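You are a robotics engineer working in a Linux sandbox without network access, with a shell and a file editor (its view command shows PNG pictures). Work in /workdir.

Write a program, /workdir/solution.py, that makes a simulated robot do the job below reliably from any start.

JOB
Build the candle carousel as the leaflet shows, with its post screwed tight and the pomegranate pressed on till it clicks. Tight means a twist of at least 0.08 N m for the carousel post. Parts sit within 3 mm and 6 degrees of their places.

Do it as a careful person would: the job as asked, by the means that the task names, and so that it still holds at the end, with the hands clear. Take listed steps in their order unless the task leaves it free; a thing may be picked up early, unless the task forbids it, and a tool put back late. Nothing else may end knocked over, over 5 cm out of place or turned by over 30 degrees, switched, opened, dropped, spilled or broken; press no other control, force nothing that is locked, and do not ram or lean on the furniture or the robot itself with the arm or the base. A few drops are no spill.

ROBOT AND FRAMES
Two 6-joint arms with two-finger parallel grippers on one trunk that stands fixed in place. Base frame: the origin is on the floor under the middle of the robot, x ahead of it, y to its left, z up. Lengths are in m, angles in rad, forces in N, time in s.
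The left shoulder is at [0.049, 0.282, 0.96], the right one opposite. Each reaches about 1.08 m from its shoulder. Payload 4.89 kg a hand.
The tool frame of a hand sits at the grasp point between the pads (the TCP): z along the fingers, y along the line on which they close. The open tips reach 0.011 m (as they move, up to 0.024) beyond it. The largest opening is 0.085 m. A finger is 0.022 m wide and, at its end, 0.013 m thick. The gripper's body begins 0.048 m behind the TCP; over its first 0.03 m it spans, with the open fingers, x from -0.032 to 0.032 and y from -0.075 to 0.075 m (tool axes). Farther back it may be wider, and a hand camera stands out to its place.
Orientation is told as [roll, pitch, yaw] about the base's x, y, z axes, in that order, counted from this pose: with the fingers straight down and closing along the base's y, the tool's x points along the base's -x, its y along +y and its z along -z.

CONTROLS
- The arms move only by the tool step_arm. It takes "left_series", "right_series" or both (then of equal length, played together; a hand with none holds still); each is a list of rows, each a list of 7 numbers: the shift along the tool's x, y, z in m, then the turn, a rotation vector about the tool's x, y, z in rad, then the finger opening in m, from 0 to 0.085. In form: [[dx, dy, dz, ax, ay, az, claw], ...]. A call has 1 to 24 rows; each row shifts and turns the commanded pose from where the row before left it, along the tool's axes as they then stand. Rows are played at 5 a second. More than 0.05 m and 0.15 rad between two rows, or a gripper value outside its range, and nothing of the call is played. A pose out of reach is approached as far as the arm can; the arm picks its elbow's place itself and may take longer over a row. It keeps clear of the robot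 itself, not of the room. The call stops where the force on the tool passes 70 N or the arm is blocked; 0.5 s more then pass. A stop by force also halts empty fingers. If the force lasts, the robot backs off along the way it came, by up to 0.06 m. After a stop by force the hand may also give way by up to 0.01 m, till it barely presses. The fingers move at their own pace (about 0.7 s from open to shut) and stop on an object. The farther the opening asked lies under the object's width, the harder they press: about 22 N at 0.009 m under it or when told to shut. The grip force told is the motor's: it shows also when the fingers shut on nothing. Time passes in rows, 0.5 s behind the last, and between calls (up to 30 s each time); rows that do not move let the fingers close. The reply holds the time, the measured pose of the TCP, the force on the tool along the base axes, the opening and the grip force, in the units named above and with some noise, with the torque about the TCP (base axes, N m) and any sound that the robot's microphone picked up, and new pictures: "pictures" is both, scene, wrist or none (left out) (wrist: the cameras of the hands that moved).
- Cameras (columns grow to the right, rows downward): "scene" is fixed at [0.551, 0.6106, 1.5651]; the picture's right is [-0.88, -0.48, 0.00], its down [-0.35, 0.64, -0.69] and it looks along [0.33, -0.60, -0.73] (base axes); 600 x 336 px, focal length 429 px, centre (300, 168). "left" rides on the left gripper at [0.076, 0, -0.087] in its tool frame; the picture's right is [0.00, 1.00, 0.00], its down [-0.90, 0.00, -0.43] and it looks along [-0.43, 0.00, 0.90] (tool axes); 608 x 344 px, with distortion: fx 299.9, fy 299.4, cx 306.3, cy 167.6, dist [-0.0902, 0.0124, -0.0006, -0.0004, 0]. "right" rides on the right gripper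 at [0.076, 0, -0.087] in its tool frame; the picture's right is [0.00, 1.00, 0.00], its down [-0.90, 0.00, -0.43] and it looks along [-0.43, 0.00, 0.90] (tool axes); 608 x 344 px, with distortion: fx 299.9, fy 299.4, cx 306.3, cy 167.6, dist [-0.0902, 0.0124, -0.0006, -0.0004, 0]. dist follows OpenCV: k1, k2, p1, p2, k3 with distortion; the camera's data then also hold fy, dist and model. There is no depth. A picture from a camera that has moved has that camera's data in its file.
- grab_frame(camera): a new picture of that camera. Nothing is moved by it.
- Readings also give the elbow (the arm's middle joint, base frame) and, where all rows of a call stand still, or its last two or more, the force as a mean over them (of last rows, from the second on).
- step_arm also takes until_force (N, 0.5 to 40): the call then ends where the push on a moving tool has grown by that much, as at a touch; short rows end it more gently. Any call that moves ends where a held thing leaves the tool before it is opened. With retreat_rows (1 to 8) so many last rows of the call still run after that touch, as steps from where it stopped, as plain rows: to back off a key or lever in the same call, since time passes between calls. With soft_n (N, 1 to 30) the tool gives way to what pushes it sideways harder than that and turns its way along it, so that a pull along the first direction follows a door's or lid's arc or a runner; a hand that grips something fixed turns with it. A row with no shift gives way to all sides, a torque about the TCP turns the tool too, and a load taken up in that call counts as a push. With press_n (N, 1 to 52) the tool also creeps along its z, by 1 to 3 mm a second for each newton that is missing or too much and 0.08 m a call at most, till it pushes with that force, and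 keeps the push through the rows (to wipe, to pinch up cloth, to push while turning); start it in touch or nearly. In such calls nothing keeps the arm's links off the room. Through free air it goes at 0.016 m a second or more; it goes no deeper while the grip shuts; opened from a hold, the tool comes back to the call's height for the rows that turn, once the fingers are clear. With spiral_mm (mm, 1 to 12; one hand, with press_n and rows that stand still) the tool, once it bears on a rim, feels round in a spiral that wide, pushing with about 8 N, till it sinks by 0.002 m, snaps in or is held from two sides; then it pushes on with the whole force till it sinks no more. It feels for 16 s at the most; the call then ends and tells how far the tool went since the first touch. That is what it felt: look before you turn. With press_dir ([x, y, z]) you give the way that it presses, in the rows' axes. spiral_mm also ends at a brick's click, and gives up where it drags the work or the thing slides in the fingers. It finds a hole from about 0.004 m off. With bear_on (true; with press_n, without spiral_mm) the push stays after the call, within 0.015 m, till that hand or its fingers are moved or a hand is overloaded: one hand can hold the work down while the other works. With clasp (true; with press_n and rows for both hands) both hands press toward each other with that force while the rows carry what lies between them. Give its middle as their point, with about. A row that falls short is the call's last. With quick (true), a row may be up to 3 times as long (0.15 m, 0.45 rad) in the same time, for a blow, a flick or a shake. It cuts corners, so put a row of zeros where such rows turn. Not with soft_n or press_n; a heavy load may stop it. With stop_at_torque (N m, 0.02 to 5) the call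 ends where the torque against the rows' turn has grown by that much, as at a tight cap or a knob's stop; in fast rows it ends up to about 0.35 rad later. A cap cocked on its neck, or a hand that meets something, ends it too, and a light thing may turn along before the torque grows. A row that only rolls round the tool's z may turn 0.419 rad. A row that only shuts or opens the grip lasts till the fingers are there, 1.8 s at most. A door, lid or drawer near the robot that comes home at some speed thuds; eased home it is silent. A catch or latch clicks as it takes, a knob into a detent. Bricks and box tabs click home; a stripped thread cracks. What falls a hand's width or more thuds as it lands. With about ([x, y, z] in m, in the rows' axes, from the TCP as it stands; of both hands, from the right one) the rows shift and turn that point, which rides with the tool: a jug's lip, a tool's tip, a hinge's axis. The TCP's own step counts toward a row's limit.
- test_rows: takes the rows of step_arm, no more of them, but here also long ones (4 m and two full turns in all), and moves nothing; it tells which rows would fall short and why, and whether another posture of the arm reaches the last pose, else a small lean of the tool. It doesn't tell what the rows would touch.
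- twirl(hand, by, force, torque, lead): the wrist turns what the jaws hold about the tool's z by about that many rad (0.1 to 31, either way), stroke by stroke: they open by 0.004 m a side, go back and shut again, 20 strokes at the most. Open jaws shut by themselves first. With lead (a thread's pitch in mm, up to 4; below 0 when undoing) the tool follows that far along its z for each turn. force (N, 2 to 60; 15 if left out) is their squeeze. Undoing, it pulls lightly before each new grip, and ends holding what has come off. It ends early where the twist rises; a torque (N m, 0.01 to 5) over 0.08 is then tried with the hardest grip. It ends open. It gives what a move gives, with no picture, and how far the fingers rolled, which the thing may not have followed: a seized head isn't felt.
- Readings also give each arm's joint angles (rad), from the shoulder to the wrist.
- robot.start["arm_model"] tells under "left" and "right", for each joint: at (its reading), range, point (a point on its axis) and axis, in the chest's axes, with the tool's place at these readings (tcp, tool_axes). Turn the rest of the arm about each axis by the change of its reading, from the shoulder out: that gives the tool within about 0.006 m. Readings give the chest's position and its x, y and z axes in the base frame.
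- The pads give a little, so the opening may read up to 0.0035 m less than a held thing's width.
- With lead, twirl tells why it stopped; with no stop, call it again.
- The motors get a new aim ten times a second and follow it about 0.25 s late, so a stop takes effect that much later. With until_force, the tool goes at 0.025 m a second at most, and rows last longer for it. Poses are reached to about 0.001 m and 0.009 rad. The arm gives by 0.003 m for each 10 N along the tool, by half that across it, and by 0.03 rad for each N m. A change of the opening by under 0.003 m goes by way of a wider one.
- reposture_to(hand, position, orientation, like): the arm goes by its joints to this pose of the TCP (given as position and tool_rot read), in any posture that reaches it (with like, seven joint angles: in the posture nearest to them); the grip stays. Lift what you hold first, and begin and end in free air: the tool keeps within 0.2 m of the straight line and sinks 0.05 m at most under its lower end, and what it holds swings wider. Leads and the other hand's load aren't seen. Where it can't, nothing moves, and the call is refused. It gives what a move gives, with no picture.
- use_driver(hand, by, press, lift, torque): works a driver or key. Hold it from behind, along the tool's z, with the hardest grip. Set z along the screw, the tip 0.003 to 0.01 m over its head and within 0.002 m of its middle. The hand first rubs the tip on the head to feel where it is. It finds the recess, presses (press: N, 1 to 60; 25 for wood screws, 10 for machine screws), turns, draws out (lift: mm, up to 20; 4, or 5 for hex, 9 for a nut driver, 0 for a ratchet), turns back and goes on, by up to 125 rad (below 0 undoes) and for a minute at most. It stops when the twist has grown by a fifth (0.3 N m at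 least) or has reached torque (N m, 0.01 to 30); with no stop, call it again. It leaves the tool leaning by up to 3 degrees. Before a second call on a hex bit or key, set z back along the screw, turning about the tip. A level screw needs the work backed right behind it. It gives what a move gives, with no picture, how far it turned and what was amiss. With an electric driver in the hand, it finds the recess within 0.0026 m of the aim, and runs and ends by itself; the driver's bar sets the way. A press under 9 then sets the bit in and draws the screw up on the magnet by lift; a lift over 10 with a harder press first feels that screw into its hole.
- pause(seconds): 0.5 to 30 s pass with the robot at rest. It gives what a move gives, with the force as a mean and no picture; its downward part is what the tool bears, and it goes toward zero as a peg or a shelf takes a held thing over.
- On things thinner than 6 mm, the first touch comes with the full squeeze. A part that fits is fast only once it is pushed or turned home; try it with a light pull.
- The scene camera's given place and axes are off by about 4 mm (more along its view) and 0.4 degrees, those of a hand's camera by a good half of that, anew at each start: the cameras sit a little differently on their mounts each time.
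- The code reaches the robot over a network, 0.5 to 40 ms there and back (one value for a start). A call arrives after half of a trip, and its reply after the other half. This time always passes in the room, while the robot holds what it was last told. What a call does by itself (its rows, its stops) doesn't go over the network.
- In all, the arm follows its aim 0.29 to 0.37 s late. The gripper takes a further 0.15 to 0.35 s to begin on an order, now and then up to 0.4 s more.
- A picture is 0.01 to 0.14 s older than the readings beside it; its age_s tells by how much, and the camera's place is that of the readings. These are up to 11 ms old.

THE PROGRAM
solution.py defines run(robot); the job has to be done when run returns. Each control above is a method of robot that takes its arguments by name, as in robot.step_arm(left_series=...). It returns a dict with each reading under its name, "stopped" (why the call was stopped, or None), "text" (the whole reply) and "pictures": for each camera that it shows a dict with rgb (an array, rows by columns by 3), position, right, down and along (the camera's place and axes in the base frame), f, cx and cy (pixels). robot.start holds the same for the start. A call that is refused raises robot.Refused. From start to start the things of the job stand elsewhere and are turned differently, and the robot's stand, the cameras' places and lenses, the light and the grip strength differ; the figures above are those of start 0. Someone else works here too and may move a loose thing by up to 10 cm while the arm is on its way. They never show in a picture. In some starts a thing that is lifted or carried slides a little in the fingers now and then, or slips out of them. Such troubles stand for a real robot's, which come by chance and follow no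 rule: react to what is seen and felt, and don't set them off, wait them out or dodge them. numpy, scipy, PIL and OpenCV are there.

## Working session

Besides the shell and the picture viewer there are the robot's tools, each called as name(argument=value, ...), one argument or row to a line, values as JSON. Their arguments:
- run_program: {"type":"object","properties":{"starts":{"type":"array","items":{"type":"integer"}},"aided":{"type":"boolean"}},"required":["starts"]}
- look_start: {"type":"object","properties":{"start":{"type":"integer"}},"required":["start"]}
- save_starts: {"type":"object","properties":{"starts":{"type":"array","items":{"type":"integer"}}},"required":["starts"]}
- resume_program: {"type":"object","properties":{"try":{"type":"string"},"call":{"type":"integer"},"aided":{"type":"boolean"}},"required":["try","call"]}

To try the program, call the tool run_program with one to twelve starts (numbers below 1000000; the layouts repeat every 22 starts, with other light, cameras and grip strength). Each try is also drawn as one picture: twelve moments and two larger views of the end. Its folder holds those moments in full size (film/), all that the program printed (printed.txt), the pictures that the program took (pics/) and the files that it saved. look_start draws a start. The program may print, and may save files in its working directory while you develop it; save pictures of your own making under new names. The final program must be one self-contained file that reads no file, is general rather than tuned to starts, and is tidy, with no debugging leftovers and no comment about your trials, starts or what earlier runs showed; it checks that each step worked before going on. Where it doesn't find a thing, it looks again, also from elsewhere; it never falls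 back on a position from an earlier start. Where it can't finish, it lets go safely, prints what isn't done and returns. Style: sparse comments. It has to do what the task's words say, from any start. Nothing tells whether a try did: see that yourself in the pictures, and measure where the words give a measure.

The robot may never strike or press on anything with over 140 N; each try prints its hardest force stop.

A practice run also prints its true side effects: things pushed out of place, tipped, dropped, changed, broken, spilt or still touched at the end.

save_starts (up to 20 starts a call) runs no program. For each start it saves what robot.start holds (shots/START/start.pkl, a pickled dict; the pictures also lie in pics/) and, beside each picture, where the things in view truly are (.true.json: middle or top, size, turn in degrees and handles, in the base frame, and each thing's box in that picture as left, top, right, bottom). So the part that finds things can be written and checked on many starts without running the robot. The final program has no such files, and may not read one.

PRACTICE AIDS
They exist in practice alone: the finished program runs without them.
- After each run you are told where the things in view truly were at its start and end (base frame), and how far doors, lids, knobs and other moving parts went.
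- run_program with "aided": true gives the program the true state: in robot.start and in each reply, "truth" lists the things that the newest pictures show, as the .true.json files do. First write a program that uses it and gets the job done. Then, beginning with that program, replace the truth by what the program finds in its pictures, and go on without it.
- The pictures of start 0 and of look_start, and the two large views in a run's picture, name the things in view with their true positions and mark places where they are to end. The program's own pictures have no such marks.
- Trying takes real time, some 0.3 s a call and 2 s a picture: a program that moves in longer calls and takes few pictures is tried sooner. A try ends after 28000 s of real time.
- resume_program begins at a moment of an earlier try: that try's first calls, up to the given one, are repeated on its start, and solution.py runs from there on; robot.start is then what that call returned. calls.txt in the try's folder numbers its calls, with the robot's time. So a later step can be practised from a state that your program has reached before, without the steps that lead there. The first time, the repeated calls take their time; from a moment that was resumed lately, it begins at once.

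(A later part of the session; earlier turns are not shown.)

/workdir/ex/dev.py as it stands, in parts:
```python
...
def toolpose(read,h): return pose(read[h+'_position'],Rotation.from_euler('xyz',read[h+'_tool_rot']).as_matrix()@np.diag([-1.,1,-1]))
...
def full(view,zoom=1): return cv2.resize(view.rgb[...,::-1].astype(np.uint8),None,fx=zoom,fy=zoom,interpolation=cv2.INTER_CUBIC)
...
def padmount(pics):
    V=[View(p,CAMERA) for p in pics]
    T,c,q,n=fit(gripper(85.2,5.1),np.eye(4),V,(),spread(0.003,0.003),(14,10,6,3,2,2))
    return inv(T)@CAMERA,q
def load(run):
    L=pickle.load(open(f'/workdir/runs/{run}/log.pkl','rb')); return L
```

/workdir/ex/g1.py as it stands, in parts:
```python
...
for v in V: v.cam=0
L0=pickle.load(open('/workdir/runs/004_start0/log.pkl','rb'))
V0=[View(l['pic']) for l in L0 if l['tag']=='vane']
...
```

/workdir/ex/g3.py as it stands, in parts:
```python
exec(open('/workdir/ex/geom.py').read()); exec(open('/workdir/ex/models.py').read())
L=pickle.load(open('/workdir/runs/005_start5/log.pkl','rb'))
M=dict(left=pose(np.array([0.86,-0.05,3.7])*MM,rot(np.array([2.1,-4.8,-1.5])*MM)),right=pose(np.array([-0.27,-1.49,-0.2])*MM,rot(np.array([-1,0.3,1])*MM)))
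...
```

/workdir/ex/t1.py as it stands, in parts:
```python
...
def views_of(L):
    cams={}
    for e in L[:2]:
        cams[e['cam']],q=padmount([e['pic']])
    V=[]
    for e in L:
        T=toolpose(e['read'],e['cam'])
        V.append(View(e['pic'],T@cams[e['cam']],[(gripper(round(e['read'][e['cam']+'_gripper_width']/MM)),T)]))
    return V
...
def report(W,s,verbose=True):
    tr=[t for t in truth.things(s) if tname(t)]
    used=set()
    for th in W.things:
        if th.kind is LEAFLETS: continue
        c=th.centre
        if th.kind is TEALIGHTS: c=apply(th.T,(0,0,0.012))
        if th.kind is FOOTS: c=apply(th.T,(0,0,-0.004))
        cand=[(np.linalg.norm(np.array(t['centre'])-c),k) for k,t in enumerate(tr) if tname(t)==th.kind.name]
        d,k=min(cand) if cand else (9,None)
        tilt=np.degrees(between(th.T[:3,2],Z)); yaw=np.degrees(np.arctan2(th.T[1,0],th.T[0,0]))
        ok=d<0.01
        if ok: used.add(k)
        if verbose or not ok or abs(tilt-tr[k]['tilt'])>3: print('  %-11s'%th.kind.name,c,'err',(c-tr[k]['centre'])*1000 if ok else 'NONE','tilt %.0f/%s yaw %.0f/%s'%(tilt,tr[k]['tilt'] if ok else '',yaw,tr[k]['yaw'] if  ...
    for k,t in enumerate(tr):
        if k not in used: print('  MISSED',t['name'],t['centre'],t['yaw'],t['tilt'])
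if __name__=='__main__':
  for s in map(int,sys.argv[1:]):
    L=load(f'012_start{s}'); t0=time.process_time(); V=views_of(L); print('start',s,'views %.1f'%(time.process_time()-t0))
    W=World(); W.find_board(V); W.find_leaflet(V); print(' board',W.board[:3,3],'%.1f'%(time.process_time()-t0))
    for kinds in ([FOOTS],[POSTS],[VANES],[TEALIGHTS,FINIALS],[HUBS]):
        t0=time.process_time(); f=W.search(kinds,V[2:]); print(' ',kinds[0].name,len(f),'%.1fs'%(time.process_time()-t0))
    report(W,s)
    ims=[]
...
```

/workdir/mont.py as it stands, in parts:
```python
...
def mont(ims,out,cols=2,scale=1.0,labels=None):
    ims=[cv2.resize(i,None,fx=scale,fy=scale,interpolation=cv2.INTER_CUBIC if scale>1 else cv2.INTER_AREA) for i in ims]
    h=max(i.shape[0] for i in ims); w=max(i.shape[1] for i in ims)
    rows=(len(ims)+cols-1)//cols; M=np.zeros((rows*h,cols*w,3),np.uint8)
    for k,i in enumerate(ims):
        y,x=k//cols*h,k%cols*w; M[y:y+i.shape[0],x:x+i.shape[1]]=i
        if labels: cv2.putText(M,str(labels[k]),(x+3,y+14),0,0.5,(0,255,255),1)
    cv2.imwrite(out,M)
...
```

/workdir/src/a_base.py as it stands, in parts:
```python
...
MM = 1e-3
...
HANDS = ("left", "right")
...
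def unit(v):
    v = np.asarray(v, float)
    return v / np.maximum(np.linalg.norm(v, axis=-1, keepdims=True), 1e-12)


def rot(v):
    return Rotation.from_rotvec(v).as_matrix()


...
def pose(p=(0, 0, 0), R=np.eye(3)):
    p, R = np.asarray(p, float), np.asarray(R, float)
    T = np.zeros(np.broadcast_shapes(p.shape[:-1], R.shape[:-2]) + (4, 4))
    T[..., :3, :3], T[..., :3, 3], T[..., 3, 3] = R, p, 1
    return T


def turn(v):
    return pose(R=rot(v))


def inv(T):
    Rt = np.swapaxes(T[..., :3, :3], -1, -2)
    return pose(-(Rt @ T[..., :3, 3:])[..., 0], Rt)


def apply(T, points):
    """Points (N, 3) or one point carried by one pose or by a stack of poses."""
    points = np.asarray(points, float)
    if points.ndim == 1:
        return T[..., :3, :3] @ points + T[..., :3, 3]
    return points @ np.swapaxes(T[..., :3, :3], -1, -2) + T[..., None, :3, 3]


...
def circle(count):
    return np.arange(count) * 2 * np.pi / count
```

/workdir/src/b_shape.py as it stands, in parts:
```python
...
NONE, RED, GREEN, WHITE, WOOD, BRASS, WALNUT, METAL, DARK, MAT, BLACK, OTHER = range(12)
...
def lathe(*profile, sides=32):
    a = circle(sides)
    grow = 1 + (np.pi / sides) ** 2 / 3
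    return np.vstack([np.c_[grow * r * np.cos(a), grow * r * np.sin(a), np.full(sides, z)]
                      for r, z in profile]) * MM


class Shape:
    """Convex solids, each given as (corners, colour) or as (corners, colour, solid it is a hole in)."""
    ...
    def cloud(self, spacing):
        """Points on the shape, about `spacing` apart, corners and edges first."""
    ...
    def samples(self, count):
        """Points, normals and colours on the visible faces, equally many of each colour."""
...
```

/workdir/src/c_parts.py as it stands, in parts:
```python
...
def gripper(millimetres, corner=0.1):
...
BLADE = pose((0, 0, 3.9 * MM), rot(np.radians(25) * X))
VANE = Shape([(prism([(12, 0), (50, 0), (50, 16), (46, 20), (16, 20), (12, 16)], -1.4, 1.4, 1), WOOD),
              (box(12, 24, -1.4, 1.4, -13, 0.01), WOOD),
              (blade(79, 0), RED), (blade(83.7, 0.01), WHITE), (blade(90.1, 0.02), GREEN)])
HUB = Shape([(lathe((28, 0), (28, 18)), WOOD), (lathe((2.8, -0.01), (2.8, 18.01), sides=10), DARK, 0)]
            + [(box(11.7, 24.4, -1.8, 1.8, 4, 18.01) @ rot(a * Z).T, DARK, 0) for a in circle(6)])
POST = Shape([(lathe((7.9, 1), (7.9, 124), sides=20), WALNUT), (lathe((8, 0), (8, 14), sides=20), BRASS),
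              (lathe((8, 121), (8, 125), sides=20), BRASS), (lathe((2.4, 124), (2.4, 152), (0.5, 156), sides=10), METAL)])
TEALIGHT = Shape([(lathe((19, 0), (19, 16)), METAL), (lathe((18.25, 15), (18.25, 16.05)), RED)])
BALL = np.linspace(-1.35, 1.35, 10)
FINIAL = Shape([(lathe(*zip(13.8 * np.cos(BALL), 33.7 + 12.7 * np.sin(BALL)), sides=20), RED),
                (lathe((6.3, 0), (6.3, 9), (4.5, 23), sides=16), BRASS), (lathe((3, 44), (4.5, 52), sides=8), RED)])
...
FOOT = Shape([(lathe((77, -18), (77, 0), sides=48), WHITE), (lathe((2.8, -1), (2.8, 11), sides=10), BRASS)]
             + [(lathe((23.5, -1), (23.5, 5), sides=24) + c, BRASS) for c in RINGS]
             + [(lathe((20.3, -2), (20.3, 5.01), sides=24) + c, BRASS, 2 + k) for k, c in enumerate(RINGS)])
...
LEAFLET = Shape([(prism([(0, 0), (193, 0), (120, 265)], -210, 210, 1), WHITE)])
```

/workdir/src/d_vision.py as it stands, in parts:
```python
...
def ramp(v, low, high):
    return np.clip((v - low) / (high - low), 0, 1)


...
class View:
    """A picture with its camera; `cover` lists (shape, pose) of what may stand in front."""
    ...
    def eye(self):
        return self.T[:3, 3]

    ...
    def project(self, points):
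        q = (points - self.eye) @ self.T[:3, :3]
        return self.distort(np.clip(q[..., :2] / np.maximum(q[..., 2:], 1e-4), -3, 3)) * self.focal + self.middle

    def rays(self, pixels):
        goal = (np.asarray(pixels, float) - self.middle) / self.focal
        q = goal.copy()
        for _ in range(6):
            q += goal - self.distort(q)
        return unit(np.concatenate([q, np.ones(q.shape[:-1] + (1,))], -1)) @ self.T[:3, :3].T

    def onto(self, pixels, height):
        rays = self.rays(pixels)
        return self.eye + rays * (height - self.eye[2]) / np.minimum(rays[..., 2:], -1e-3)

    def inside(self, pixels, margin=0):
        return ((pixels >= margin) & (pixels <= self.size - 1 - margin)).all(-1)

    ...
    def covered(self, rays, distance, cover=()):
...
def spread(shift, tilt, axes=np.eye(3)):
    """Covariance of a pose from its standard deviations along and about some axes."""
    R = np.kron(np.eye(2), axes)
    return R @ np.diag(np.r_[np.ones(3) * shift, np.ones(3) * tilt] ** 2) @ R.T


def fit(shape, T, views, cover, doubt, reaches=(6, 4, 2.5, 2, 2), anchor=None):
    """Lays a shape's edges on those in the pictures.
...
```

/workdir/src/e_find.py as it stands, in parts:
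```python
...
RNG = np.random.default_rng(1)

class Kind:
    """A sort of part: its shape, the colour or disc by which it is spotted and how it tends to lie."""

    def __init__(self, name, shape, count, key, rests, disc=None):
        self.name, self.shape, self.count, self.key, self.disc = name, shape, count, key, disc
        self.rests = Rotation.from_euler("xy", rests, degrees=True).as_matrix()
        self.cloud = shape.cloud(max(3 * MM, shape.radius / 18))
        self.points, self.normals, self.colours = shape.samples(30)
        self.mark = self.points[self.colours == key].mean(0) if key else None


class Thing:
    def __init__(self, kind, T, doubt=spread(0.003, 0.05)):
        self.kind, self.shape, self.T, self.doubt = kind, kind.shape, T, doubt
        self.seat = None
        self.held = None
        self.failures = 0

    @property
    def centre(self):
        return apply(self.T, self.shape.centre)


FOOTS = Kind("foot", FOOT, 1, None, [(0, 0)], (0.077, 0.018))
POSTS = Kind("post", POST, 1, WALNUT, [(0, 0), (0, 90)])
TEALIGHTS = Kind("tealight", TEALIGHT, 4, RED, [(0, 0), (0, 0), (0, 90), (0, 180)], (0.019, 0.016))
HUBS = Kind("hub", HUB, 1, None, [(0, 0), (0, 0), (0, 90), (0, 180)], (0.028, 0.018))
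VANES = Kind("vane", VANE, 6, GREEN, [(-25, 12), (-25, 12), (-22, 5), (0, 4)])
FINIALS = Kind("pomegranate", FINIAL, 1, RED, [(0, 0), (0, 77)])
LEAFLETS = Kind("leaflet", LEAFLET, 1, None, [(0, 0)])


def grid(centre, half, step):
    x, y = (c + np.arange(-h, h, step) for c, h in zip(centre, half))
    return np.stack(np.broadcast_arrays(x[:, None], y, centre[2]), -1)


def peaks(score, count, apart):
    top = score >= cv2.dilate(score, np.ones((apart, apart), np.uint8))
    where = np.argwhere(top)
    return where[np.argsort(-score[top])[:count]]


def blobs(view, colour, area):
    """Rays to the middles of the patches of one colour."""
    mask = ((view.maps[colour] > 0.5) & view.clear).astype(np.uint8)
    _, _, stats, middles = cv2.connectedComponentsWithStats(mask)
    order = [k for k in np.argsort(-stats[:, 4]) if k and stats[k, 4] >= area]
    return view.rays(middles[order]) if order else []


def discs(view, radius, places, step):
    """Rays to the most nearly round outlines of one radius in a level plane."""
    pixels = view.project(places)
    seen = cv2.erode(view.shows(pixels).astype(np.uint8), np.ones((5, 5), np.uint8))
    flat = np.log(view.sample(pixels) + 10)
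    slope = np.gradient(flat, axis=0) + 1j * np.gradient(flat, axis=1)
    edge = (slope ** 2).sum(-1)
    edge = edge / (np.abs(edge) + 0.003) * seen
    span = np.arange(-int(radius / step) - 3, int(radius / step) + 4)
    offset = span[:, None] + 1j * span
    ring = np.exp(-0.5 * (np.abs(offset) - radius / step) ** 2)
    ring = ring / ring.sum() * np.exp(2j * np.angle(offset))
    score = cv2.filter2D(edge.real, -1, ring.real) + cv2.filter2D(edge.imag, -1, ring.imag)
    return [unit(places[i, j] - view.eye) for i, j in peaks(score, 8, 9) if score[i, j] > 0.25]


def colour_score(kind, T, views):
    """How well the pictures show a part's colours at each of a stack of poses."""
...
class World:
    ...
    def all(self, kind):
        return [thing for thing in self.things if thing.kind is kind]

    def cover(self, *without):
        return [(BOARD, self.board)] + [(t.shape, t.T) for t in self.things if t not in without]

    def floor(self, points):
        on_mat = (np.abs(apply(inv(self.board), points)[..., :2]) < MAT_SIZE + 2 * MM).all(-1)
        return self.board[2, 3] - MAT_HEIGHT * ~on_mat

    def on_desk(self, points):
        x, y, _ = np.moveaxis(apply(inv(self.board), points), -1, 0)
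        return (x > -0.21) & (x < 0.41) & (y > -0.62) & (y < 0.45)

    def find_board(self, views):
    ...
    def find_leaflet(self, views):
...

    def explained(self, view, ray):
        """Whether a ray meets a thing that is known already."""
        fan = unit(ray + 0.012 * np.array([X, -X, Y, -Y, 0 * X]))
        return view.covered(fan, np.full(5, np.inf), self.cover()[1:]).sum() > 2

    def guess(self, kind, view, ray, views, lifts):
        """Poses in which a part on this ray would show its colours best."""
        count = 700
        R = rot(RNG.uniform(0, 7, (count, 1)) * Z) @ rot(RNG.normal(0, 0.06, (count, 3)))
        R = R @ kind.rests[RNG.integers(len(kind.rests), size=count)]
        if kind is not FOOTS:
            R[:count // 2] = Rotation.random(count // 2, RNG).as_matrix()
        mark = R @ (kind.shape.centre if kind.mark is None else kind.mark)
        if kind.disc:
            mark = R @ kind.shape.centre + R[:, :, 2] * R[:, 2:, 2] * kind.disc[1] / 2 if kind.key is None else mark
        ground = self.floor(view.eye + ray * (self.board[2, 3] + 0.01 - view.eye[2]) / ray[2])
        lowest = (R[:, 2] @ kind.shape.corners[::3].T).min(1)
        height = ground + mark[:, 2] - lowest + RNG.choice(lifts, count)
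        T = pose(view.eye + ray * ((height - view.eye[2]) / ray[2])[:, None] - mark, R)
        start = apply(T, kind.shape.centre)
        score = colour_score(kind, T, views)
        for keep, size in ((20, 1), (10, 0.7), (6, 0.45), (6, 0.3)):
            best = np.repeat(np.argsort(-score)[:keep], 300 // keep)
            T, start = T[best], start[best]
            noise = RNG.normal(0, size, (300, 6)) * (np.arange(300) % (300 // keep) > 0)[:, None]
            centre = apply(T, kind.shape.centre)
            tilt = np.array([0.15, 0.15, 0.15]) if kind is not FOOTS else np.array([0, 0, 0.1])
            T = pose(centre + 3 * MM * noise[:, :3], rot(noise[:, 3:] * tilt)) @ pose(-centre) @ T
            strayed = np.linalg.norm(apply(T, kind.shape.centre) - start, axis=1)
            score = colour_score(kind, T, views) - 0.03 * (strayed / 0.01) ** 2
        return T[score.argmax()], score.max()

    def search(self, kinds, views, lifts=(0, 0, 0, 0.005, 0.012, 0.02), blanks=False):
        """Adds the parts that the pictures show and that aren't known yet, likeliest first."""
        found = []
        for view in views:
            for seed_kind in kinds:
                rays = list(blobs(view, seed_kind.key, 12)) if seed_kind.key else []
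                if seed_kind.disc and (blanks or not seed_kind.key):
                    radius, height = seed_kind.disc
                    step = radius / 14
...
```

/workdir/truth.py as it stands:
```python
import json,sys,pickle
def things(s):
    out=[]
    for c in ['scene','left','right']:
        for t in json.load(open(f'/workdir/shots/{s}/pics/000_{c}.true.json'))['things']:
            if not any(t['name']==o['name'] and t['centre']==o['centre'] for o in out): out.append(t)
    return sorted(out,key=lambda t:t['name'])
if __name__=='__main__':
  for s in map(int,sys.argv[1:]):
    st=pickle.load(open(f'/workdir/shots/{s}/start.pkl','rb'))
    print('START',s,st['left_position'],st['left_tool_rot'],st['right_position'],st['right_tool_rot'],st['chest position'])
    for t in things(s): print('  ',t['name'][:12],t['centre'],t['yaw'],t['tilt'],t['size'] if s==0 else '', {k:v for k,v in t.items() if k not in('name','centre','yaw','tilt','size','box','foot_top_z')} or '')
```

View /workdir/v.png

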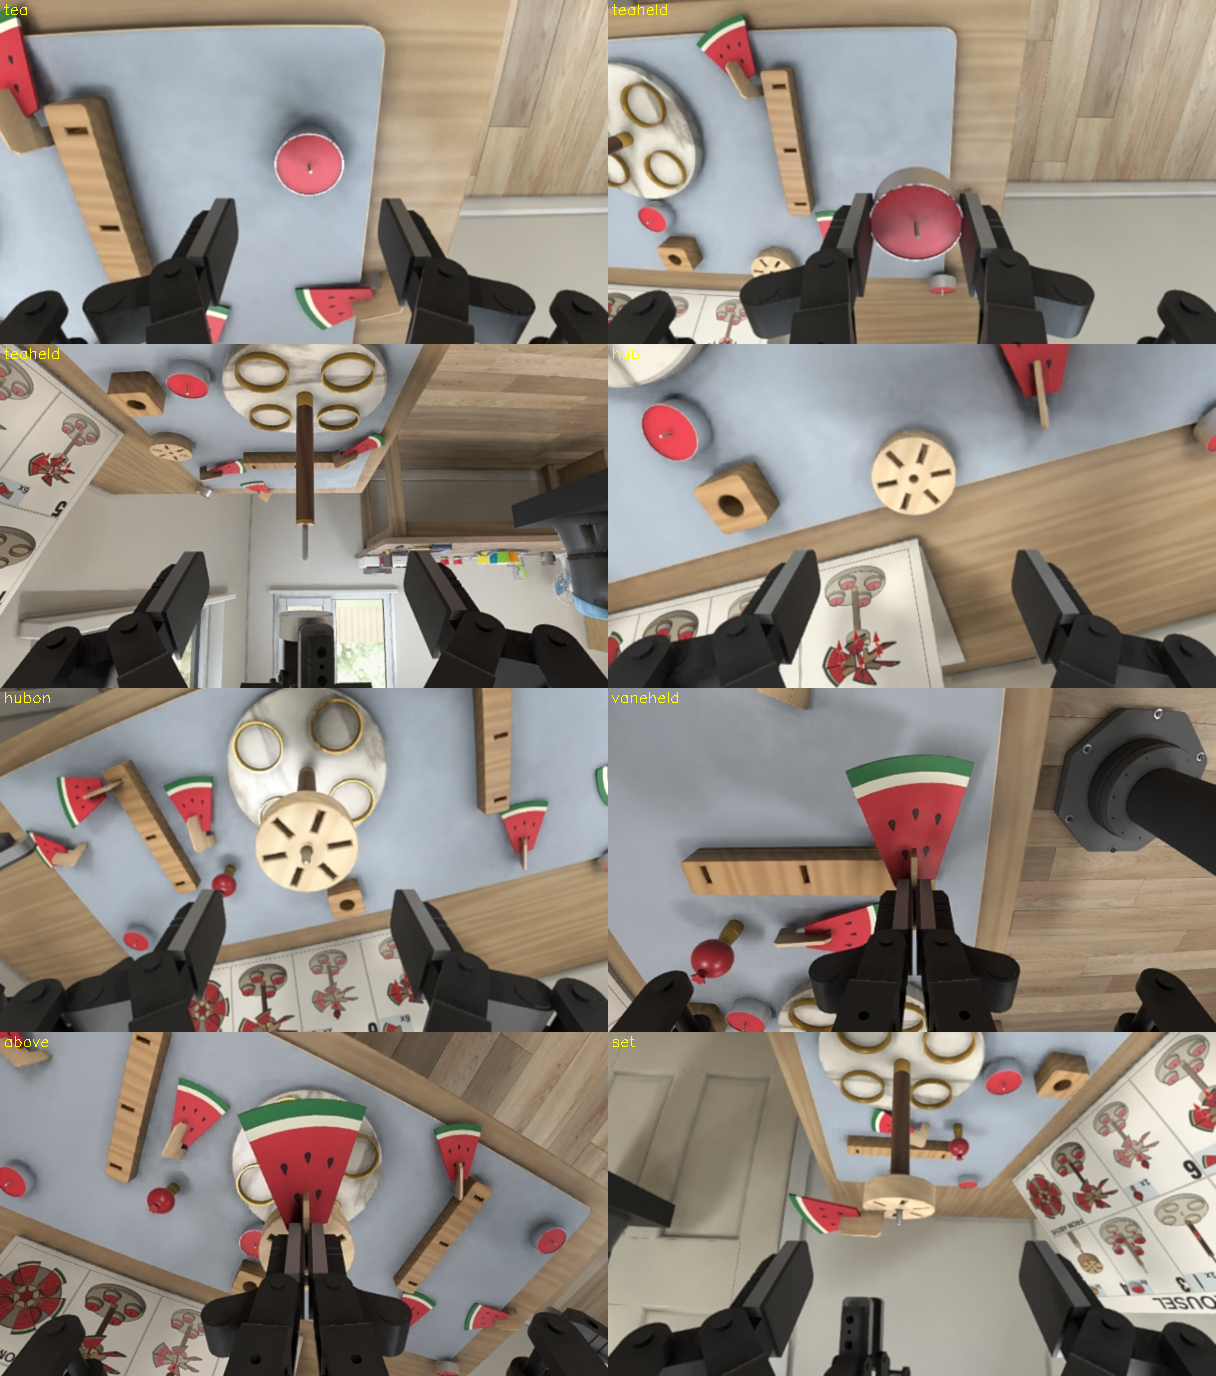

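```bash
cd /workdir; python3 - <<'EOF'
import re
p='src/c_parts.py'; s=open(p).read()
s=s.replace("TEALIGHT = Shape([(lathe((19, 0), (19, 16)), METAL), (lathe((18.25, 15), (18.25, 16.05)), RED)])",
"TEALIGHT = Shape([(lathe((19, 0), (18.4, 16)), METAL), (lathe((18.3, 15.9), (18.41, 16.02)), RED)])")
open(p,'w').write(s)
p='src/e_find.py'; s=open(p).read()
a=s.index('class Kind:'); b=s.index('def grid(')
s=s[:a]+'''class Kind:
    """A sort of part, how it tends to lie, and the patch (colour, least and most mm2) or disc that betrays it."""

    def __init__(self, name, shape, count, rests, patch=None, disc=None, spins=None):
        self.name, self.shape, self.count, self.patch, self.disc, self.spins = name, shape, count, patch, disc, spins
        self.rests = Rotation.from_euler("xy", rests, degrees=True).as_matrix()
        self.cloud = shape.cloud(max(3 * MM, shape.radius / 18))
        self.points, self.normals, self.colours = shape.samples(30)


class Thing:
    def __init__(self, kind, T, doubt=spread(0.003, 0.05), merit=0.0):
        self.kind, self.shape, self.T, self.doubt, self.merit = kind, kind.shape, T, doubt, merit
        self.seat = None
        self.held = None
        self.failures = 0

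    @property
    def centre(self):
        return apply(self.T, self.shape.centre)


FOOTS = Kind("foot", FOOT, 1, [(0, 0)], disc=(0.077, 0.018), spins=circle(180)[:45])
POSTS = Kind("post", POST, 1, [(0, 0), (0, 90)], (WALNUT, 500, 3000))
TEALIGHTS = Kind("tealight", TEALIGHT, 4, [(0, 0), (0, 0), (0, 90), (0, 180)], (RED, 60, 1500), (0.019, 0.016))
HUBS = Kind("hub", HUB, 1, [(0, 0), (0, 0), (0, 90)], disc=(0.028, 0.018), spins=circle(180)[:30])
VANES = Kind("vane", VANE, 6, [(-25, 12), (-25, 12), (-22, 5), (0, 4)], (GREEN, 15, 900))
FINIALS = Kind("pomegranate", FINIAL, 1, [(0, 0), (0, 77)], (RED, 150, 900))
LEAFLETS = Kind("leaflet", LEAFLET, 1, [(0, 0)])


'''+s[b:]
a=s.index('def blobs('); b=s.index('def discs(')
s=s[:a]+'''def blobs(view, height, colour, least, most):
    """Rays to the middles of the patches of one colour and size, the largest first."""
    mask = ((view.maps[colour] > 0.5) & view.clear).astype(np.uint8)
    _, _, stats, middles = cv2.connectedComponentsWithStats(mask)
    scale = np.linalg.norm(view.onto(middles, height) - view.eye, axis=1) / view.focal[0] / MM
    area = stats[:, 4] * scale ** 2 * (view.rays(middles) @ view.T[:3, 2]) ** 3
    return [(min(area[k] / most, 0.5) / scale[k], view.rays(middles[k]))
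            for k in range(1, len(area)) if least < area[k] < most and stats[k, 4] > 10]


'''+s[b:]
s=s.replace("return [unit(places[i, j] - view.eye) for i, j in peaks(score, 8, 9) if score[i, j] > 0.25]",
"return [(score[i, j], unit(places[i, j] - view.eye)) for i, j in peaks(score, 8, 9) if score[i, j] > 0.25]")
a=s.index('    def explained(')
s=s[:a]+'''    def explained(self, view, ray):
        """Whether a ray meets a thing that is known already."""
        fan = unit(ray + 0.012 * np.array([X, -X, Y, -Y, 0 * X]))
        return view.covered(fan, np.full(5, np.inf), self.cover()[1:]).sum() > 1

    def guess(self, kind, view, ray, by_patch, views):
        """The pose in which a part on this ray would show its colours best, and how well it does."""
        count, level = 700, kind is FOOTS
        R = rot(RNG.uniform(0, 7, (count, 1)) * Z) @ rot(RNG.normal(0, 0.06 * (not level), (count, 3)))
        R = R @ kind.rests[RNG.integers(len(kind.rests), size=count)]
        if not level:
            R[:count // 2] = Rotation.random(count // 2, RNG).as_matrix()
        if by_patch:
            mark = R @ kind.points[kind.colours == kind.patch[0]].mean(0)
        else:
            mark = R @ kind.shape.centre + R[:, :, 2] * R[:, 2:, 2] * kind.disc[1] / 2
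        ground = self.floor(view.eye + ray * (self.board[2, 3] + 0.01 - view.eye[2]) / ray[2])
        lowest = (R[:, 2] @ kind.shape.corners[::3].T).min(1)
        height = ground + mark[:, 2] - lowest + RNG.choice((0, 0, 0, 0.005, 0.012, 0.02), count) * (not level)
        T = pose(view.eye + ray * ((height - view.eye[2]) / ray[2])[:, None] - mark, R)
        start = apply(T, kind.shape.centre)
        score = colour_score(kind, T, views)
        for keep, size in ((20, 1), (10, 0.7), (6, 0.45), (6, 0.3)):
            if score.max() < 0.3:
                break
            best = np.repeat(np.argsort(-score)[:keep], 300 // keep)
            T, start = T[best], start[best]
            noise = RNG.normal(0, size, (300, 6)) * (np.arange(300) % (300 // keep) > 0)[:, None]
            noise *= (0.003, 0.003, 0, 0, 0, 0.1) if level else (0.003, 0.003, 0.003, 0.15, 0.15, 0.15)
            centre = apply(T, kind.shape.centre)
            T = pose(centre + noise[:, :3], rot(noise[:, 3:])) @ pose(-centre) @ T
            strayed = np.linalg.norm(apply(T, kind.shape.centre) - start, axis=1)
            score = colour_score(kind, T, views) - 0.03 * (strayed / 0.01) ** 2
        return T[score.argmax()], score.max()

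    def test(self, kind, T, views):
        """Fits a part near a pose; its merit tells how well the pictures bear it out."""
        doubt = spread((0.005, 0.005, 0.001), (0.001, 0.001, 0.1)) if kind is FOOTS else spread(0.005, 0.15)
        tried = [fit(kind.shape, T, views, self.cover(), doubt, (5, 4, 3, 2, 2))]
        if kind.spins is not None:
            flipped = pose(2 * kind.shape.centre, rot(np.pi * X))
            for side in (np.eye(4), flipped)[:1 + (kind is HUBS)]:
                T = tried[0][0] @ side @ turn(kind.spins[:, None] * Z)
                tried.append(fit(kind.shape, T[colour_score(kind, T, views).argmax()], views, self.cover(), doubt, (3, 2, 2)))
        T, doubt, share, count = max(tried, key=lambda result: result[2] * result[3])
        corners = apply(T, kind.shape.corners)
        lowest = (corners[:, 2] - self.floor(corners)).min()
        merit = share * colour_score(kind, T[None], views)[0] * ramp(count, 8, 20) * (-0.006 < lowest < 0.19)
        return Thing(kind, T, doubt, merit)

    def missing(self, kind):
        return kind.count - len(self.all(kind))

    def admit(self, thing):
        crowded = any(np.linalg.norm(thing.centre - t.centre) < 0.012 for t in self.things)
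        if thing.merit > 0.35 and not crowded and self.missing(thing.kind):
            self.things.append(thing)

    def search(self, kinds, views, blanks=False):
        """Adds the missing parts that the pictures show; with `blanks`, also those that hide their colour."""
        seeds, level = [], self.board[2, 3] + 0.012
        for view, kind in itertools.product(views, filter(self.missing, kinds)):
            if kind.patch:
                seeds += [(*seed, view, kind, True) for seed in blobs(view, level, *kind.patch)]
            if kind.disc and (blanks or not kind.patch):
                places = grid(view.onto(view.size * (0.5, 0.4), level + 0.003), (0.3, 0.42), kind.disc[0] / 14)
                seeds += [(*seed, view, kind, False) for seed in discs(view, kind.disc[0], places, kind.disc[0] / 14)]
        failed = []
        for _, ray, view, kind, by_patch in sorted(seeds, key=lambda seed: (not seed[4], -seed[0])):
            spot = view.eye + ray * (level - view.eye[2]) / min(ray[2], -1e-3)
            if not self.missing(kind) or not self.on_desk(spot) or self.explained(view, ray):
                continue
            if sum(k is kind and np.linalg.norm(spot - s) < 0.015 for k, s in failed) > 2:
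                continue
            seeing = [v for v in views if v.inside(v.project(spot), -20)]
            seeing = sorted(seeing, key=lambda v: np.linalg.norm(v.eye - spot) * (v is not view))[:4]
            rivals = [k for k in (TEALIGHTS, FINIALS) if by_patch and kind.patch[0] == RED] or [kind]
            guesses = [(k, *self.guess(k, view, ray, by_patch, seeing)) for k in rivals]
            tried = [self.test(k, T, seeing) for k, T, score in guesses if score > 0.45]
            if tried:
                self.admit(max(tried, key=lambda thing: thing.merit))
            failed.append((kind, spot))
'''
open(p,'w').write(s)
p='ex/t1.py'; s=open(p).read()
s=s.replace("    for kinds in ([FOOTS],[POSTS],[VANES],[TEALIGHTS,FINIALS],[HUBS]):\n        t0=time.process_time(); f=W.search(kinds,V[2:]); print(' ',kinds[0].name,len(f),'%.1fs'%(time.process_time()-t0))",
"    W.admit(W.test(POSTS,W.board@pose((0.11,0,0)),V[2:]))\n    for kinds in ([FOOTS],[VANES],[TEALIGHTS,FINIALS],[HUBS],[POSTS]):\n        t0=time.process_time(); W.search(kinds,V[2:]); print(' ',kinds[0].name,'%.1fs'%(time.process_time()-t0),end='')\n    print(); pickle.dump((W.board,[(t.kind.name,t.T) for t in W.things]),open(f'/workdir/runs/world{s}.pkl','wb'))")
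s=s.replace(",np.round(getattr(th,'info',0),2))",")").replace("    report(W,s)","    report(W,s,len(sys.argv)==2)")
open(p,'w').write(s)
EOF
cd ex; time python3 t1.py 0; (python3 t1.py 2 7 9 13 > /tmp/a.txt &  python3 t1.py 15 16 21 > /tmp/b.txt; wait; cat /tmp/a.txt /tmp/b.txt)
```

```text
start 0 views 1.8
 board [ 0.835 -0.02   0.738] 5.6
  foot 1.3s  vane 3.4s  tealight 2.9s  hub 1.3s  post 0.0s
  post        [ 0.945 -0.02   0.818] err [ 0.166 -0.094  0.784] tilt 0/0 yaw -6/0.0 merit 0.51
  foot        [ 0.78  -0.02   0.751] err NONE tilt 0/ yaw 90/ merit 0.42
  vane        [ 0.967 -0.293  0.743] err [ 0.01  -0.509 -0.182] tilt 25/23 yaw 172/172.0 merit 0.80
  vane        [ 0.965 -0.212  0.744] err [0.463 0.221 0.521] tilt 25/23 yaw 169/169.0 merit 0.79
  vane        [0.709 0.122 0.748] err [ 0.521 -0.302  0.325] tilt 28/27 yaw -76/-76.0 merit 0.74
  vane        [ 0.743 -0.345  0.75 ] err [0.413 0.554 1.573] tilt 151/27 yaw 21/21.0 merit 0.76
  vane        [0.748 0.232 0.749] err [0.155 0.605 0.69 ] tilt 30/27 yaw -46/-46.0 merit 0.72
  vane        [1.035 0.289 0.738] err [-0.049  0.742 -0.734] tilt 27/27 yaw 113/114.0 merit 0.77
  tealight    [0.881 0.261 0.749] err [-0.321  0.395 -2.175] tilt 4/0 yaw -96/13.0 merit 0.81
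  tealight    [ 0.883 -0.153  0.751] err [-0.008 -0.13  -0.01 ] tilt 3/0 yaw -129/9.0 merit 0.74
  tealight    [0.935 0.156 0.75 ] err [-0.664  0.105 -1.256] tilt 4/0 yaw 161/103.0 merit 0.72
  pomegranate [0.801 0.099 0.764] err [ 0.23  -0.008 -0.507] tilt 0/0 yaw 90/-85.0 merit 0.48
  tealight    [ 0.843 -0.328  0.75 ] err [ 0.048 -0.655 -0.65 ] tilt 3/0 yaw -157/16.0 merit 0.75
  hub         [0.908 0.068 0.747] err [-0.114  0.009 -0.59 ] tilt 0/0 yaw 21/21.0 merit 0.82
start 2 views 1.9
 board [0.785 0.03  0.738] 5.0
  foot 4.3s  vane 3.8s  tealight 3.3s  hub 1.4s  post 0.0s
  vane        [0.956 0.354 0.742] err [ 2.186  1.157 -1.603] tilt 36/32 yaw -41/-41.0 merit 0.46
  tealight    [0.881 0.095 0.75 ] err [ 0.1    0.087 -1.153] tilt 5/0 yaw -142/-161.0 merit 0.77
  tealight    [ 0.761 -0.085  0.75 ] err [ 0.439  0.106 -1.341] tilt 4/0 yaw -164/165.0 merit 0.71
  tealight    [ 0.806 -0.301  0.751] err [-0.569 -0.344  0.032] tilt 3/0 yaw 93/175.0 merit 0.78
  MISSED marble carousel foot [0.73, 0.03, 0.753] -90.0 0
start 7 views 1.9
 board [0.785 0.03  0.738] 5.2
  foot 1.2s  vane 4.0s  tealight 4.3s  hub 1.6s  post 0.0s
  tealight    [0.903 0.334 0.75 ] err [-0.478 -0.187 -1.063] tilt 4/0 yaw -176/79.0 merit 0.82
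  tealight    [0.714 0.152 0.749] err [-0.489  0.123 -1.78 ] tilt 6/0 yaw -119/143.0 merit 0.76
  MISSED melon vane [0.611, 0.255, 0.747] 97.0 109
  MISSED melon vane [0.657, -0.22, 0.743] -6.0 23
start 9 views 2.0
 board [0.785 0.03  0.738] 5.4
  foot 4.5s  vane 4.3s  tealight 2.9s  hub 1.6s  post 0.0s
  vane        [0.645 0.26  0.746] err [-0.875  0.186  1.125] tilt 141/37 yaw 142/142.0 merit 0.64
  vane        [0.801 0.371 0.748] err [-0.001  0.517  2.351] tilt 43/40 yaw 27/27.0 merit 0.67
  vane        [ 0.825 -0.2    0.755] err [ 0.162 -0.078  1.029] tilt 175/8 yaw 77/77.0 merit 0.60
  tealight    [ 0.852 -0.104  0.75 ] err [-0.182 -0.104 -1.004] tilt 4/0 yaw -131/-124.0 merit 0.76
  tealight    [0.824 0.259 0.749] err [ 0.115  0.289 -1.706] tilt 4/0 yaw -87/-14.0 merit 0.82
  tealight    [ 0.69  -0.207  0.749] err [-0.169 -0.523 -2.271] tilt 7/0 yaw -157/-22.0 merit 0.74
  tealight    [0.986 0.298 0.742] err [-0.345  0.003 -0.39 ] tilt 7/0 yaw -22/67.0 merit 0.39
  MISSED marble carousel foot [0.73, 0.03, 0.753] -90.0 0
  MISSED melon vane [0.848, -0.32, 0.749] -175.0 90
start 13 views 1.7
 board [0.785 0.03  0.738] 5.2
  foot 1.0s  vane 3.3s  tealight 3.8s  hub 1.6s  post 0.0s
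  vane        [0.741 0.343 0.749] err [0.376 0.389 0.748] tilt 31/27 yaw 2/2.0 merit 0.67
  tealight    [0.667 0.175 0.75 ] err [ 0.12   0.781 -0.867] tilt 4/0 yaw -150/-3.0 merit 0.75
  tealight    [ 0.983 -0.278  0.741] err [ 1.086 -0.285 -1.177] tilt 5/0 yaw -66/91.0 merit 0.43
  MISSED pomegranate finial [0.618, -0.162, 0.756] -134.0 0
start 15 views 2.0
 board [ 0.835 -0.02   0.738] 5.3
  foot 5.3s  vane 3.4s  tealight 4.0s  hub 2.2s  post 0.0s
  vane        [0.918 0.156 0.749] err [-0.172 -0.046  1.145] tilt 31/27 yaw -172/-172.0 merit 0.63
  tealight    [0.691 0.274 0.75 ] err [-0.173  0.377 -0.541] tilt 7/0 yaw -12/-51.0 merit 0.77
  tealight    [ 0.959 -0.266  0.75 ] err [-0.341  0.065 -1.078] tilt 4/0 yaw -154/-141.0 merit 0.84
  tealight    [0.764 0.21  0.751] err [-0.563 -0.09  -0.138] tilt 4/0 yaw -95/-50.0 merit 0.72
  MISSED marble carousel foot [0.78, -0.02, 0.753] -90.0 0
  MISSED melon vane [0.826, 0.324, 0.744] 96.0 32
start 16 views 2.0
 board [ 0.785 -0.07   0.738] 5.4
  foot 1.3s  vane 3.4s  tealight 3.9s  hub 1.6s  post 0.0s
  vane        [0.886 0.23  0.748] err [0.976 0.277 0.311] tilt 32/27 yaw -86/-86.0 merit 0.74
  vane        [ 0.694 -0.191  0.749] err [0.404 0.261 1.353] tilt 152/27 yaw 3/3.0 merit 0.66
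  vane        [ 0.77  -0.399  0.743] err [0.005 0.001 0.23 ] tilt 27/23 yaw 48/48.0 merit 0.77
  vane        [0.768 0.239 0.749] err [0.715 0.663 1.006] tilt 31/27 yaw -5/-5.0 merit 0.72
  tealight    [ 0.876 -0.189  0.751] err [-0.277 -0.087 -0.288] tilt 3/0 yaw -172/-8.0 merit 0.81
  tealight    [ 0.898 -0.413  0.751] err [-0.717  0.291  0.326] tilt 4/0 yaw 104/13.0 merit 0.64
  tealight    [ 0.9   -0.121  0.751] err [-0.271 -0.15  -0.423] tilt 4/0 yaw -167/64.0 merit 0.78
start 21 views 1.8
 board [ 0.746 -0.06   0.738] 4.9
  foot 1.1s  vane 2.5s  tealight 3.0s  hub 1.3s  post 0.0s
  vane        [0.566 0.065 0.759] err [ 0.618  0.25  -0.113] tilt 176/4 yaw 135/135.0 merit 0.81
  vane        [ 0.977 -0.25   0.748] err [-0.018 -0.349  0.32 ] tilt 30/27 yaw -133/-133.0 merit 0.73
  tealight    [ 0.549 -0.077  0.751] err [-0.212  0.949 -0.353] tilt 4/0 yaw 50/125.0 merit 0.73
  tealight    [ 0.917 -0.101  0.751] err [-0.69   0.459 -0.409] tilt 4/0 yaw -106/128.0 merit 0.79
real	0m18.643s
user	0m18.088s
sys	0m0.501s
```

```bash
cd /workdir; python3 - <<'EOF'
p='src/e_find.py'; s=open(p).read()
s=s.replace("""patch=None, disc=None, spins=None):
        self.name, self.shape, self.count, self.patch, self.disc, self.spins = name, shape, count, patch, disc, spins
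""","""patch=None, disc=None, twins=()):
        self.name, self.shape, self.count, self.patch, self.disc, self.twins = name, shape, count, patch, disc, twins
""")
s=s.replace("spins=circle(180)[:45])","twins=[SPINS[:45]])").replace("spins=circle(180)[:30])","\n            twins=[SPINS[:30], pose(2 * HUB.centre, rot(np.pi * X)) @ SPINS[:30]])")
s=s.replace("(GREEN, 15, 900))","(GREEN, 15, 900),\n             twins=[BLADE @ turn([np.pi * X]) @ inv(BLADE)])")
s=s.replace('FOOTS = Kind(','SPINS = turn(circle(180)[:, None] * Z)\nFOOTS = Kind(')
a=s.index("        if kind.spins is not None:"); b=s.index("        T, doubt, share, count = max(tried")
s=s[:a]+"""        for twins in kind.twins:
            T = tried[0][0] @ twins
            tried.append(fit(kind.shape, T[colour_score(kind, T, views).argmax()], views, self.cover(), doubt, (3, 2, 2)))
"""+s[b:]
s=s.replace("disc=(0.028, 0.018), \n","disc=(0.028, 0.018),\n")
open(p,'w').write(s)
EOF
cd ex; cat > t3.py <<'EOF'
from t1 import *
ims=[]
for s,pts in ((7,[(0.611,0.255,0.747),(0.657,-0.22,0.743)]),(9,[(0.848,-0.32,0.749)]),(13,[(0.618,-0.162,0.756)]),(15,[(0.826,0.324,0.744)])):
    V=views_of(load(f'012_start{s}'))
    for p in pts:
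        p=np.array(p); vs=sorted([v for v in V if v.inside(v.project(p),-10)],key=lambda v:np.linalg.norm(v.eye-p))[:4]
        print(s,p,[V.index(v) for v in vs])
        for k in range(4):
            if k<len(vs):
                v=vs[k]; im=cv2.resize(cv2.getRectSubPix(v.rgb[...,::-1].astype(np.uint8),(100,80),tuple(v.project(p))),None,fx=3,fy=3,interpolation=cv2.INTER_CUBIC)
            else: im=np.zeros((240,300,3),np.uint8)
            ims.append(im)
mont(ims,'/workdir/v.png',4)
EOF
python3 t3.py
```

```text
7 [0.611 0.255 0.747] [9, 0, 5]
7 [ 0.657 -0.22   0.743] [2, 5, 1, 9]
9 [ 0.848 -0.32   0.749] [3, 4, 2, 5]
13 [ 0.618 -0.162  0.756] [5, 2, 1, 9]
15 [0.826 0.324 0.744] [6, 9, 0]
```

View /workdir/v.png

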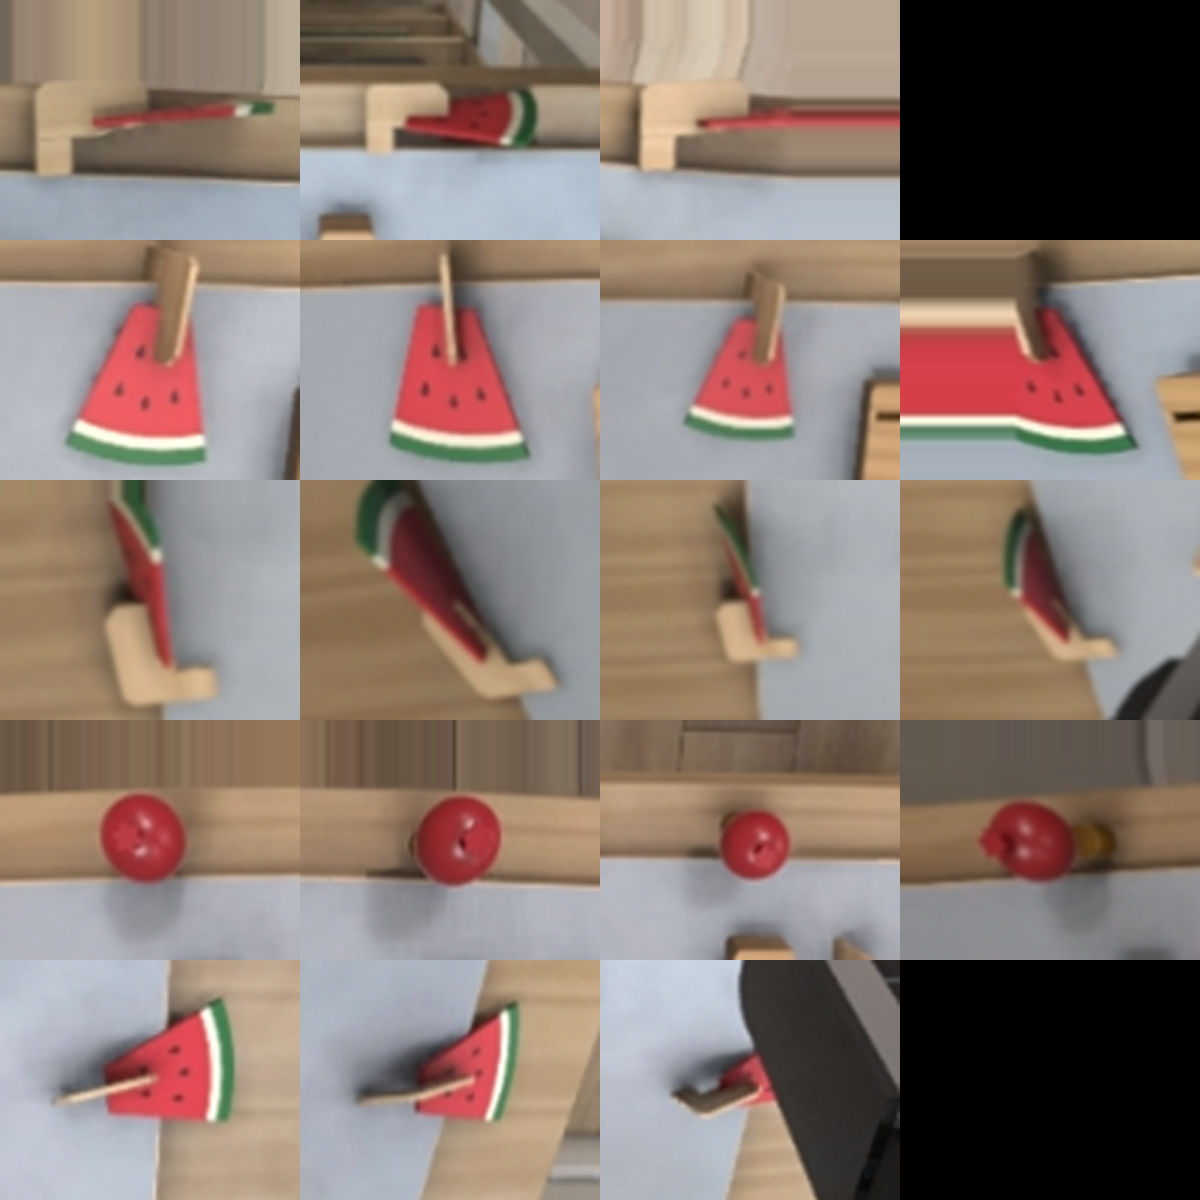

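```bash
cd /workdir/ex; cat > t4.py <<'EOF'
# collect observations of things (initial poses) from close-up logs
from t1 import *
def startpics(d):
    out={}
    for h in HANDS:
        j=json.load(open(f'{d}/000_{h}.json')); j['rgb']=cv2.imread(f'{d}/000_{h}.png')[...,::-1]; out[h]=j
    return out
def mk(e,cams):
    T=toolpose(e['read'],e['cam']); v=View(e['pic'],T@cams[e['cam']],[(gripper(round(e['read'][e['cam']+'_gripper_width']/MM)),T)]); v.hand=e['cam']; v.tool=T; return v
if __name__=='__main__':
  for run,s in (('004_start0',0),('005_start5',5)):
    st=pickle.load(open(f'/workdir/shots/{s}/start.pkl','rb'))
    L=[e for e in load(run) if e['cam']!='scene']
    cams={h:padmount([st['pictures'][h]])[0] for h in HANDS}
    V0=[mk(dict(cam=h,pic=st['pictures'][h],read=st),cams) for h in HANDS]
    V=[mk(e,cams) for e in L if e['tag']!='claw']
    W=World(); W.find_board(V0); W.find_leaflet(V0)
    W.admit(W.test(POSTS,W.board@pose((0.11,0,0)),V))
    W.admit(Thing(FOOTS,W.test(FOOTS,W.board@pose((-0.055,0,0.018)),V).T,merit=1))
    for kinds in ([VANES],[TEALIGHTS,FINIALS],[HUBS]): W.search(kinds,V0+V)
    report(W,s); pickle.dump((W.board,[(t.kind.name,t.T) for t in W.things]),open(f'/workdir/runs/close{s}.pkl','wb'))
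  print(L[0]['read'])
EOF
python3 t4.py; cat /workdir/runs/007_start27/pics/000_left.json
```

```text
  post        [ 0.946 -0.02   0.817] err [0.507 0.1   0.374] tilt 0/0 yaw -7/0.0 merit 0.49
  foot        [ 0.78  -0.021  0.753] err NONE tilt 0/ yaw -0/ merit 1.00
  vane        [0.748 0.231 0.748] err [0.192 0.306 0.418] tilt 29/27 yaw -46/-46.0 merit 0.72
  vane        [0.709 0.121 0.748] err [ 0.651 -0.745  0.054] tilt 29/27 yaw -76/-76.0 merit 0.61
  vane        [ 0.966 -0.212  0.743] err [ 0.64  -0.16  -0.029] tilt 27/23 yaw 170/169.0 merit 0.68
  vane        [ 0.966 -0.293  0.743] err [-0.554 -0.803  0.305] tilt 27/23 yaw 173/172.0 merit 0.70
  vane        [1.035 0.288 0.739] err [0.002 0.228 0.069] tilt 28/27 yaw 114/114.0 merit 0.62
  vane        [ 0.744 -0.346  0.748] err [ 0.657 -0.136 -0.375] tilt 28/27 yaw 21/21.0 merit 0.69
  tealight    [0.936 0.156 0.751] err [-0.383 -0.222 -0.002] tilt 0/0 yaw -144/103.0 merit 0.72
  tealight    [0.881 0.261 0.751] err [ 0.294 -0.388 -0.017] tilt 0/0 yaw 103/13.0 merit 0.65
  tealight    [ 0.884 -0.153  0.751] err [ 0.54  -0.416 -0.494] tilt 0/0 yaw 71/9.0 merit 0.73
  tealight    [ 0.843 -0.327  0.75 ] err [ 0.252 -0.221 -1.097] tilt 5/0 yaw -158/16.0 merit 0.88
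  hub         [0.908 0.068 0.748] err [ 0.118  0.165 -0.092] tilt 0/0 yaw 21/21.0 merit 0.74
  MISSED pomegranate finial [0.801, 0.099, 0.765] -85.0 0
  post        [0.895 0.03  0.818] err [ 0.058 -0.098  1.13 ] tilt 0/0 yaw -1/0.0 merit 0.46
  foot        [0.73  0.03  0.751] err [ 0.113 -0.097 -2.162] tilt 0/0 yaw -0/-90.0 merit 1.00
  vane        [ 0.68  -0.186  0.76 ] err [-0.486 -0.412  1.387] tilt 4/4 yaw -90/-90.0 merit 0.82
  vane        [ 0.738 -0.095  0.749] err [ 0.401 -0.248  0.794] tilt 29/27 yaw 173/173.0 merit 0.75
  vane        [0.868 0.247 0.749] err [ 0.188 -0.183  0.704] tilt 29/27 yaw 175/176.0 merit 0.70
  vane        [ 0.73  -0.286  0.748] err [ 0.503 -0.995 -0.039] tilt 31/29 yaw -105/-105.0 merit 0.62
  vane        [0.657 0.172 0.748] err [ 0.038 -0.17  -0.243] tilt 22/20 yaw -150/-150.0 merit 0.66
  vane        [0.826 0.373 0.744] err [ 1.743 -0.152  0.965] tilt 28/23 yaw -67/-66.0 merit 0.56
  tealight    [0.702 0.34  0.751] err [ 0.233  0.018 -0.261] tilt 3/0 yaw -78/91.0 merit 0.61
  pomegranate [ 0.818 -0.094  0.765] err [0.263 0.018 0.214] tilt 0/0 yaw 71/165.0 merit 0.71
  tealight    [0.838 0.015 0.751] err [-0.145 -0.102  0.301] tilt 2/0 yaw -113/180.0 merit 0.71
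  tealight    [ 0.884 -0.27   0.751] err [-0.428  0.134  0.461] tilt 0/0 yaw 97/45.0 merit 0.79
  hub         [0.916 0.156 0.748] err [-0.055  0.171  0.137] tilt 0/0 yaw 25/145.0 merit 0.76
  MISSED red tealight [0.946, 0.378, 0.749] 58.0 30
{'stopped': None, 'time': 33.3, 'left_position': [0.7702, 0.0273, 0.8584], 'left_tool_rot': [0.003, 0.202, 0.0], 'left_contact_force': [0.0, -0.7, -0.2], 'left_ft_torque': [0.03, -0.02, 0.03], 'left_gripper_width': 0.0852, 'left_gripper_force': 0.0, 'left_joint angles': [0.321, 1.011, 0.0, 0.742, 1.56, 1.51, 0.314], 'left_elbow': [0.4009, 0.2995, 1.1849], 'right_position': [0.5271, -0.1906, 1.0888], 'right_tool_rot': [0.0, 0.0, 0.0], 'right_contact_force': [0.3, -0.2, -0.1], 'right_ft_torque': [0.0, -0.01, -0.01], 'right_gripper_width': 0.0853, 'right_gripper_force': 0.0, 'right_joint angles': [0.197, 0.035, 0.0, 1.674, 1.709, 1.571, 0.197], 'right_elbow': [0.0736, -0.4094, 1.3871], 'chest position': [0.0003, -0.0001, 0.96], 'chest axes': [[1.0, -0.0001, -0.0001], [0.0001, 1.0, 0.0001], [0.0001, -0.0001, 1.0]], "left joints allow a turn about the tool's z of": [3.316, -2.618], 'left_mean force': [0.04, -0.13, -0.4], 'right_mean force': [-0.02, 0.01, 0.36], 'taken': ''}cat: /workdir/runs/007_start27/pics/000_left.json: No such file or directory
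```

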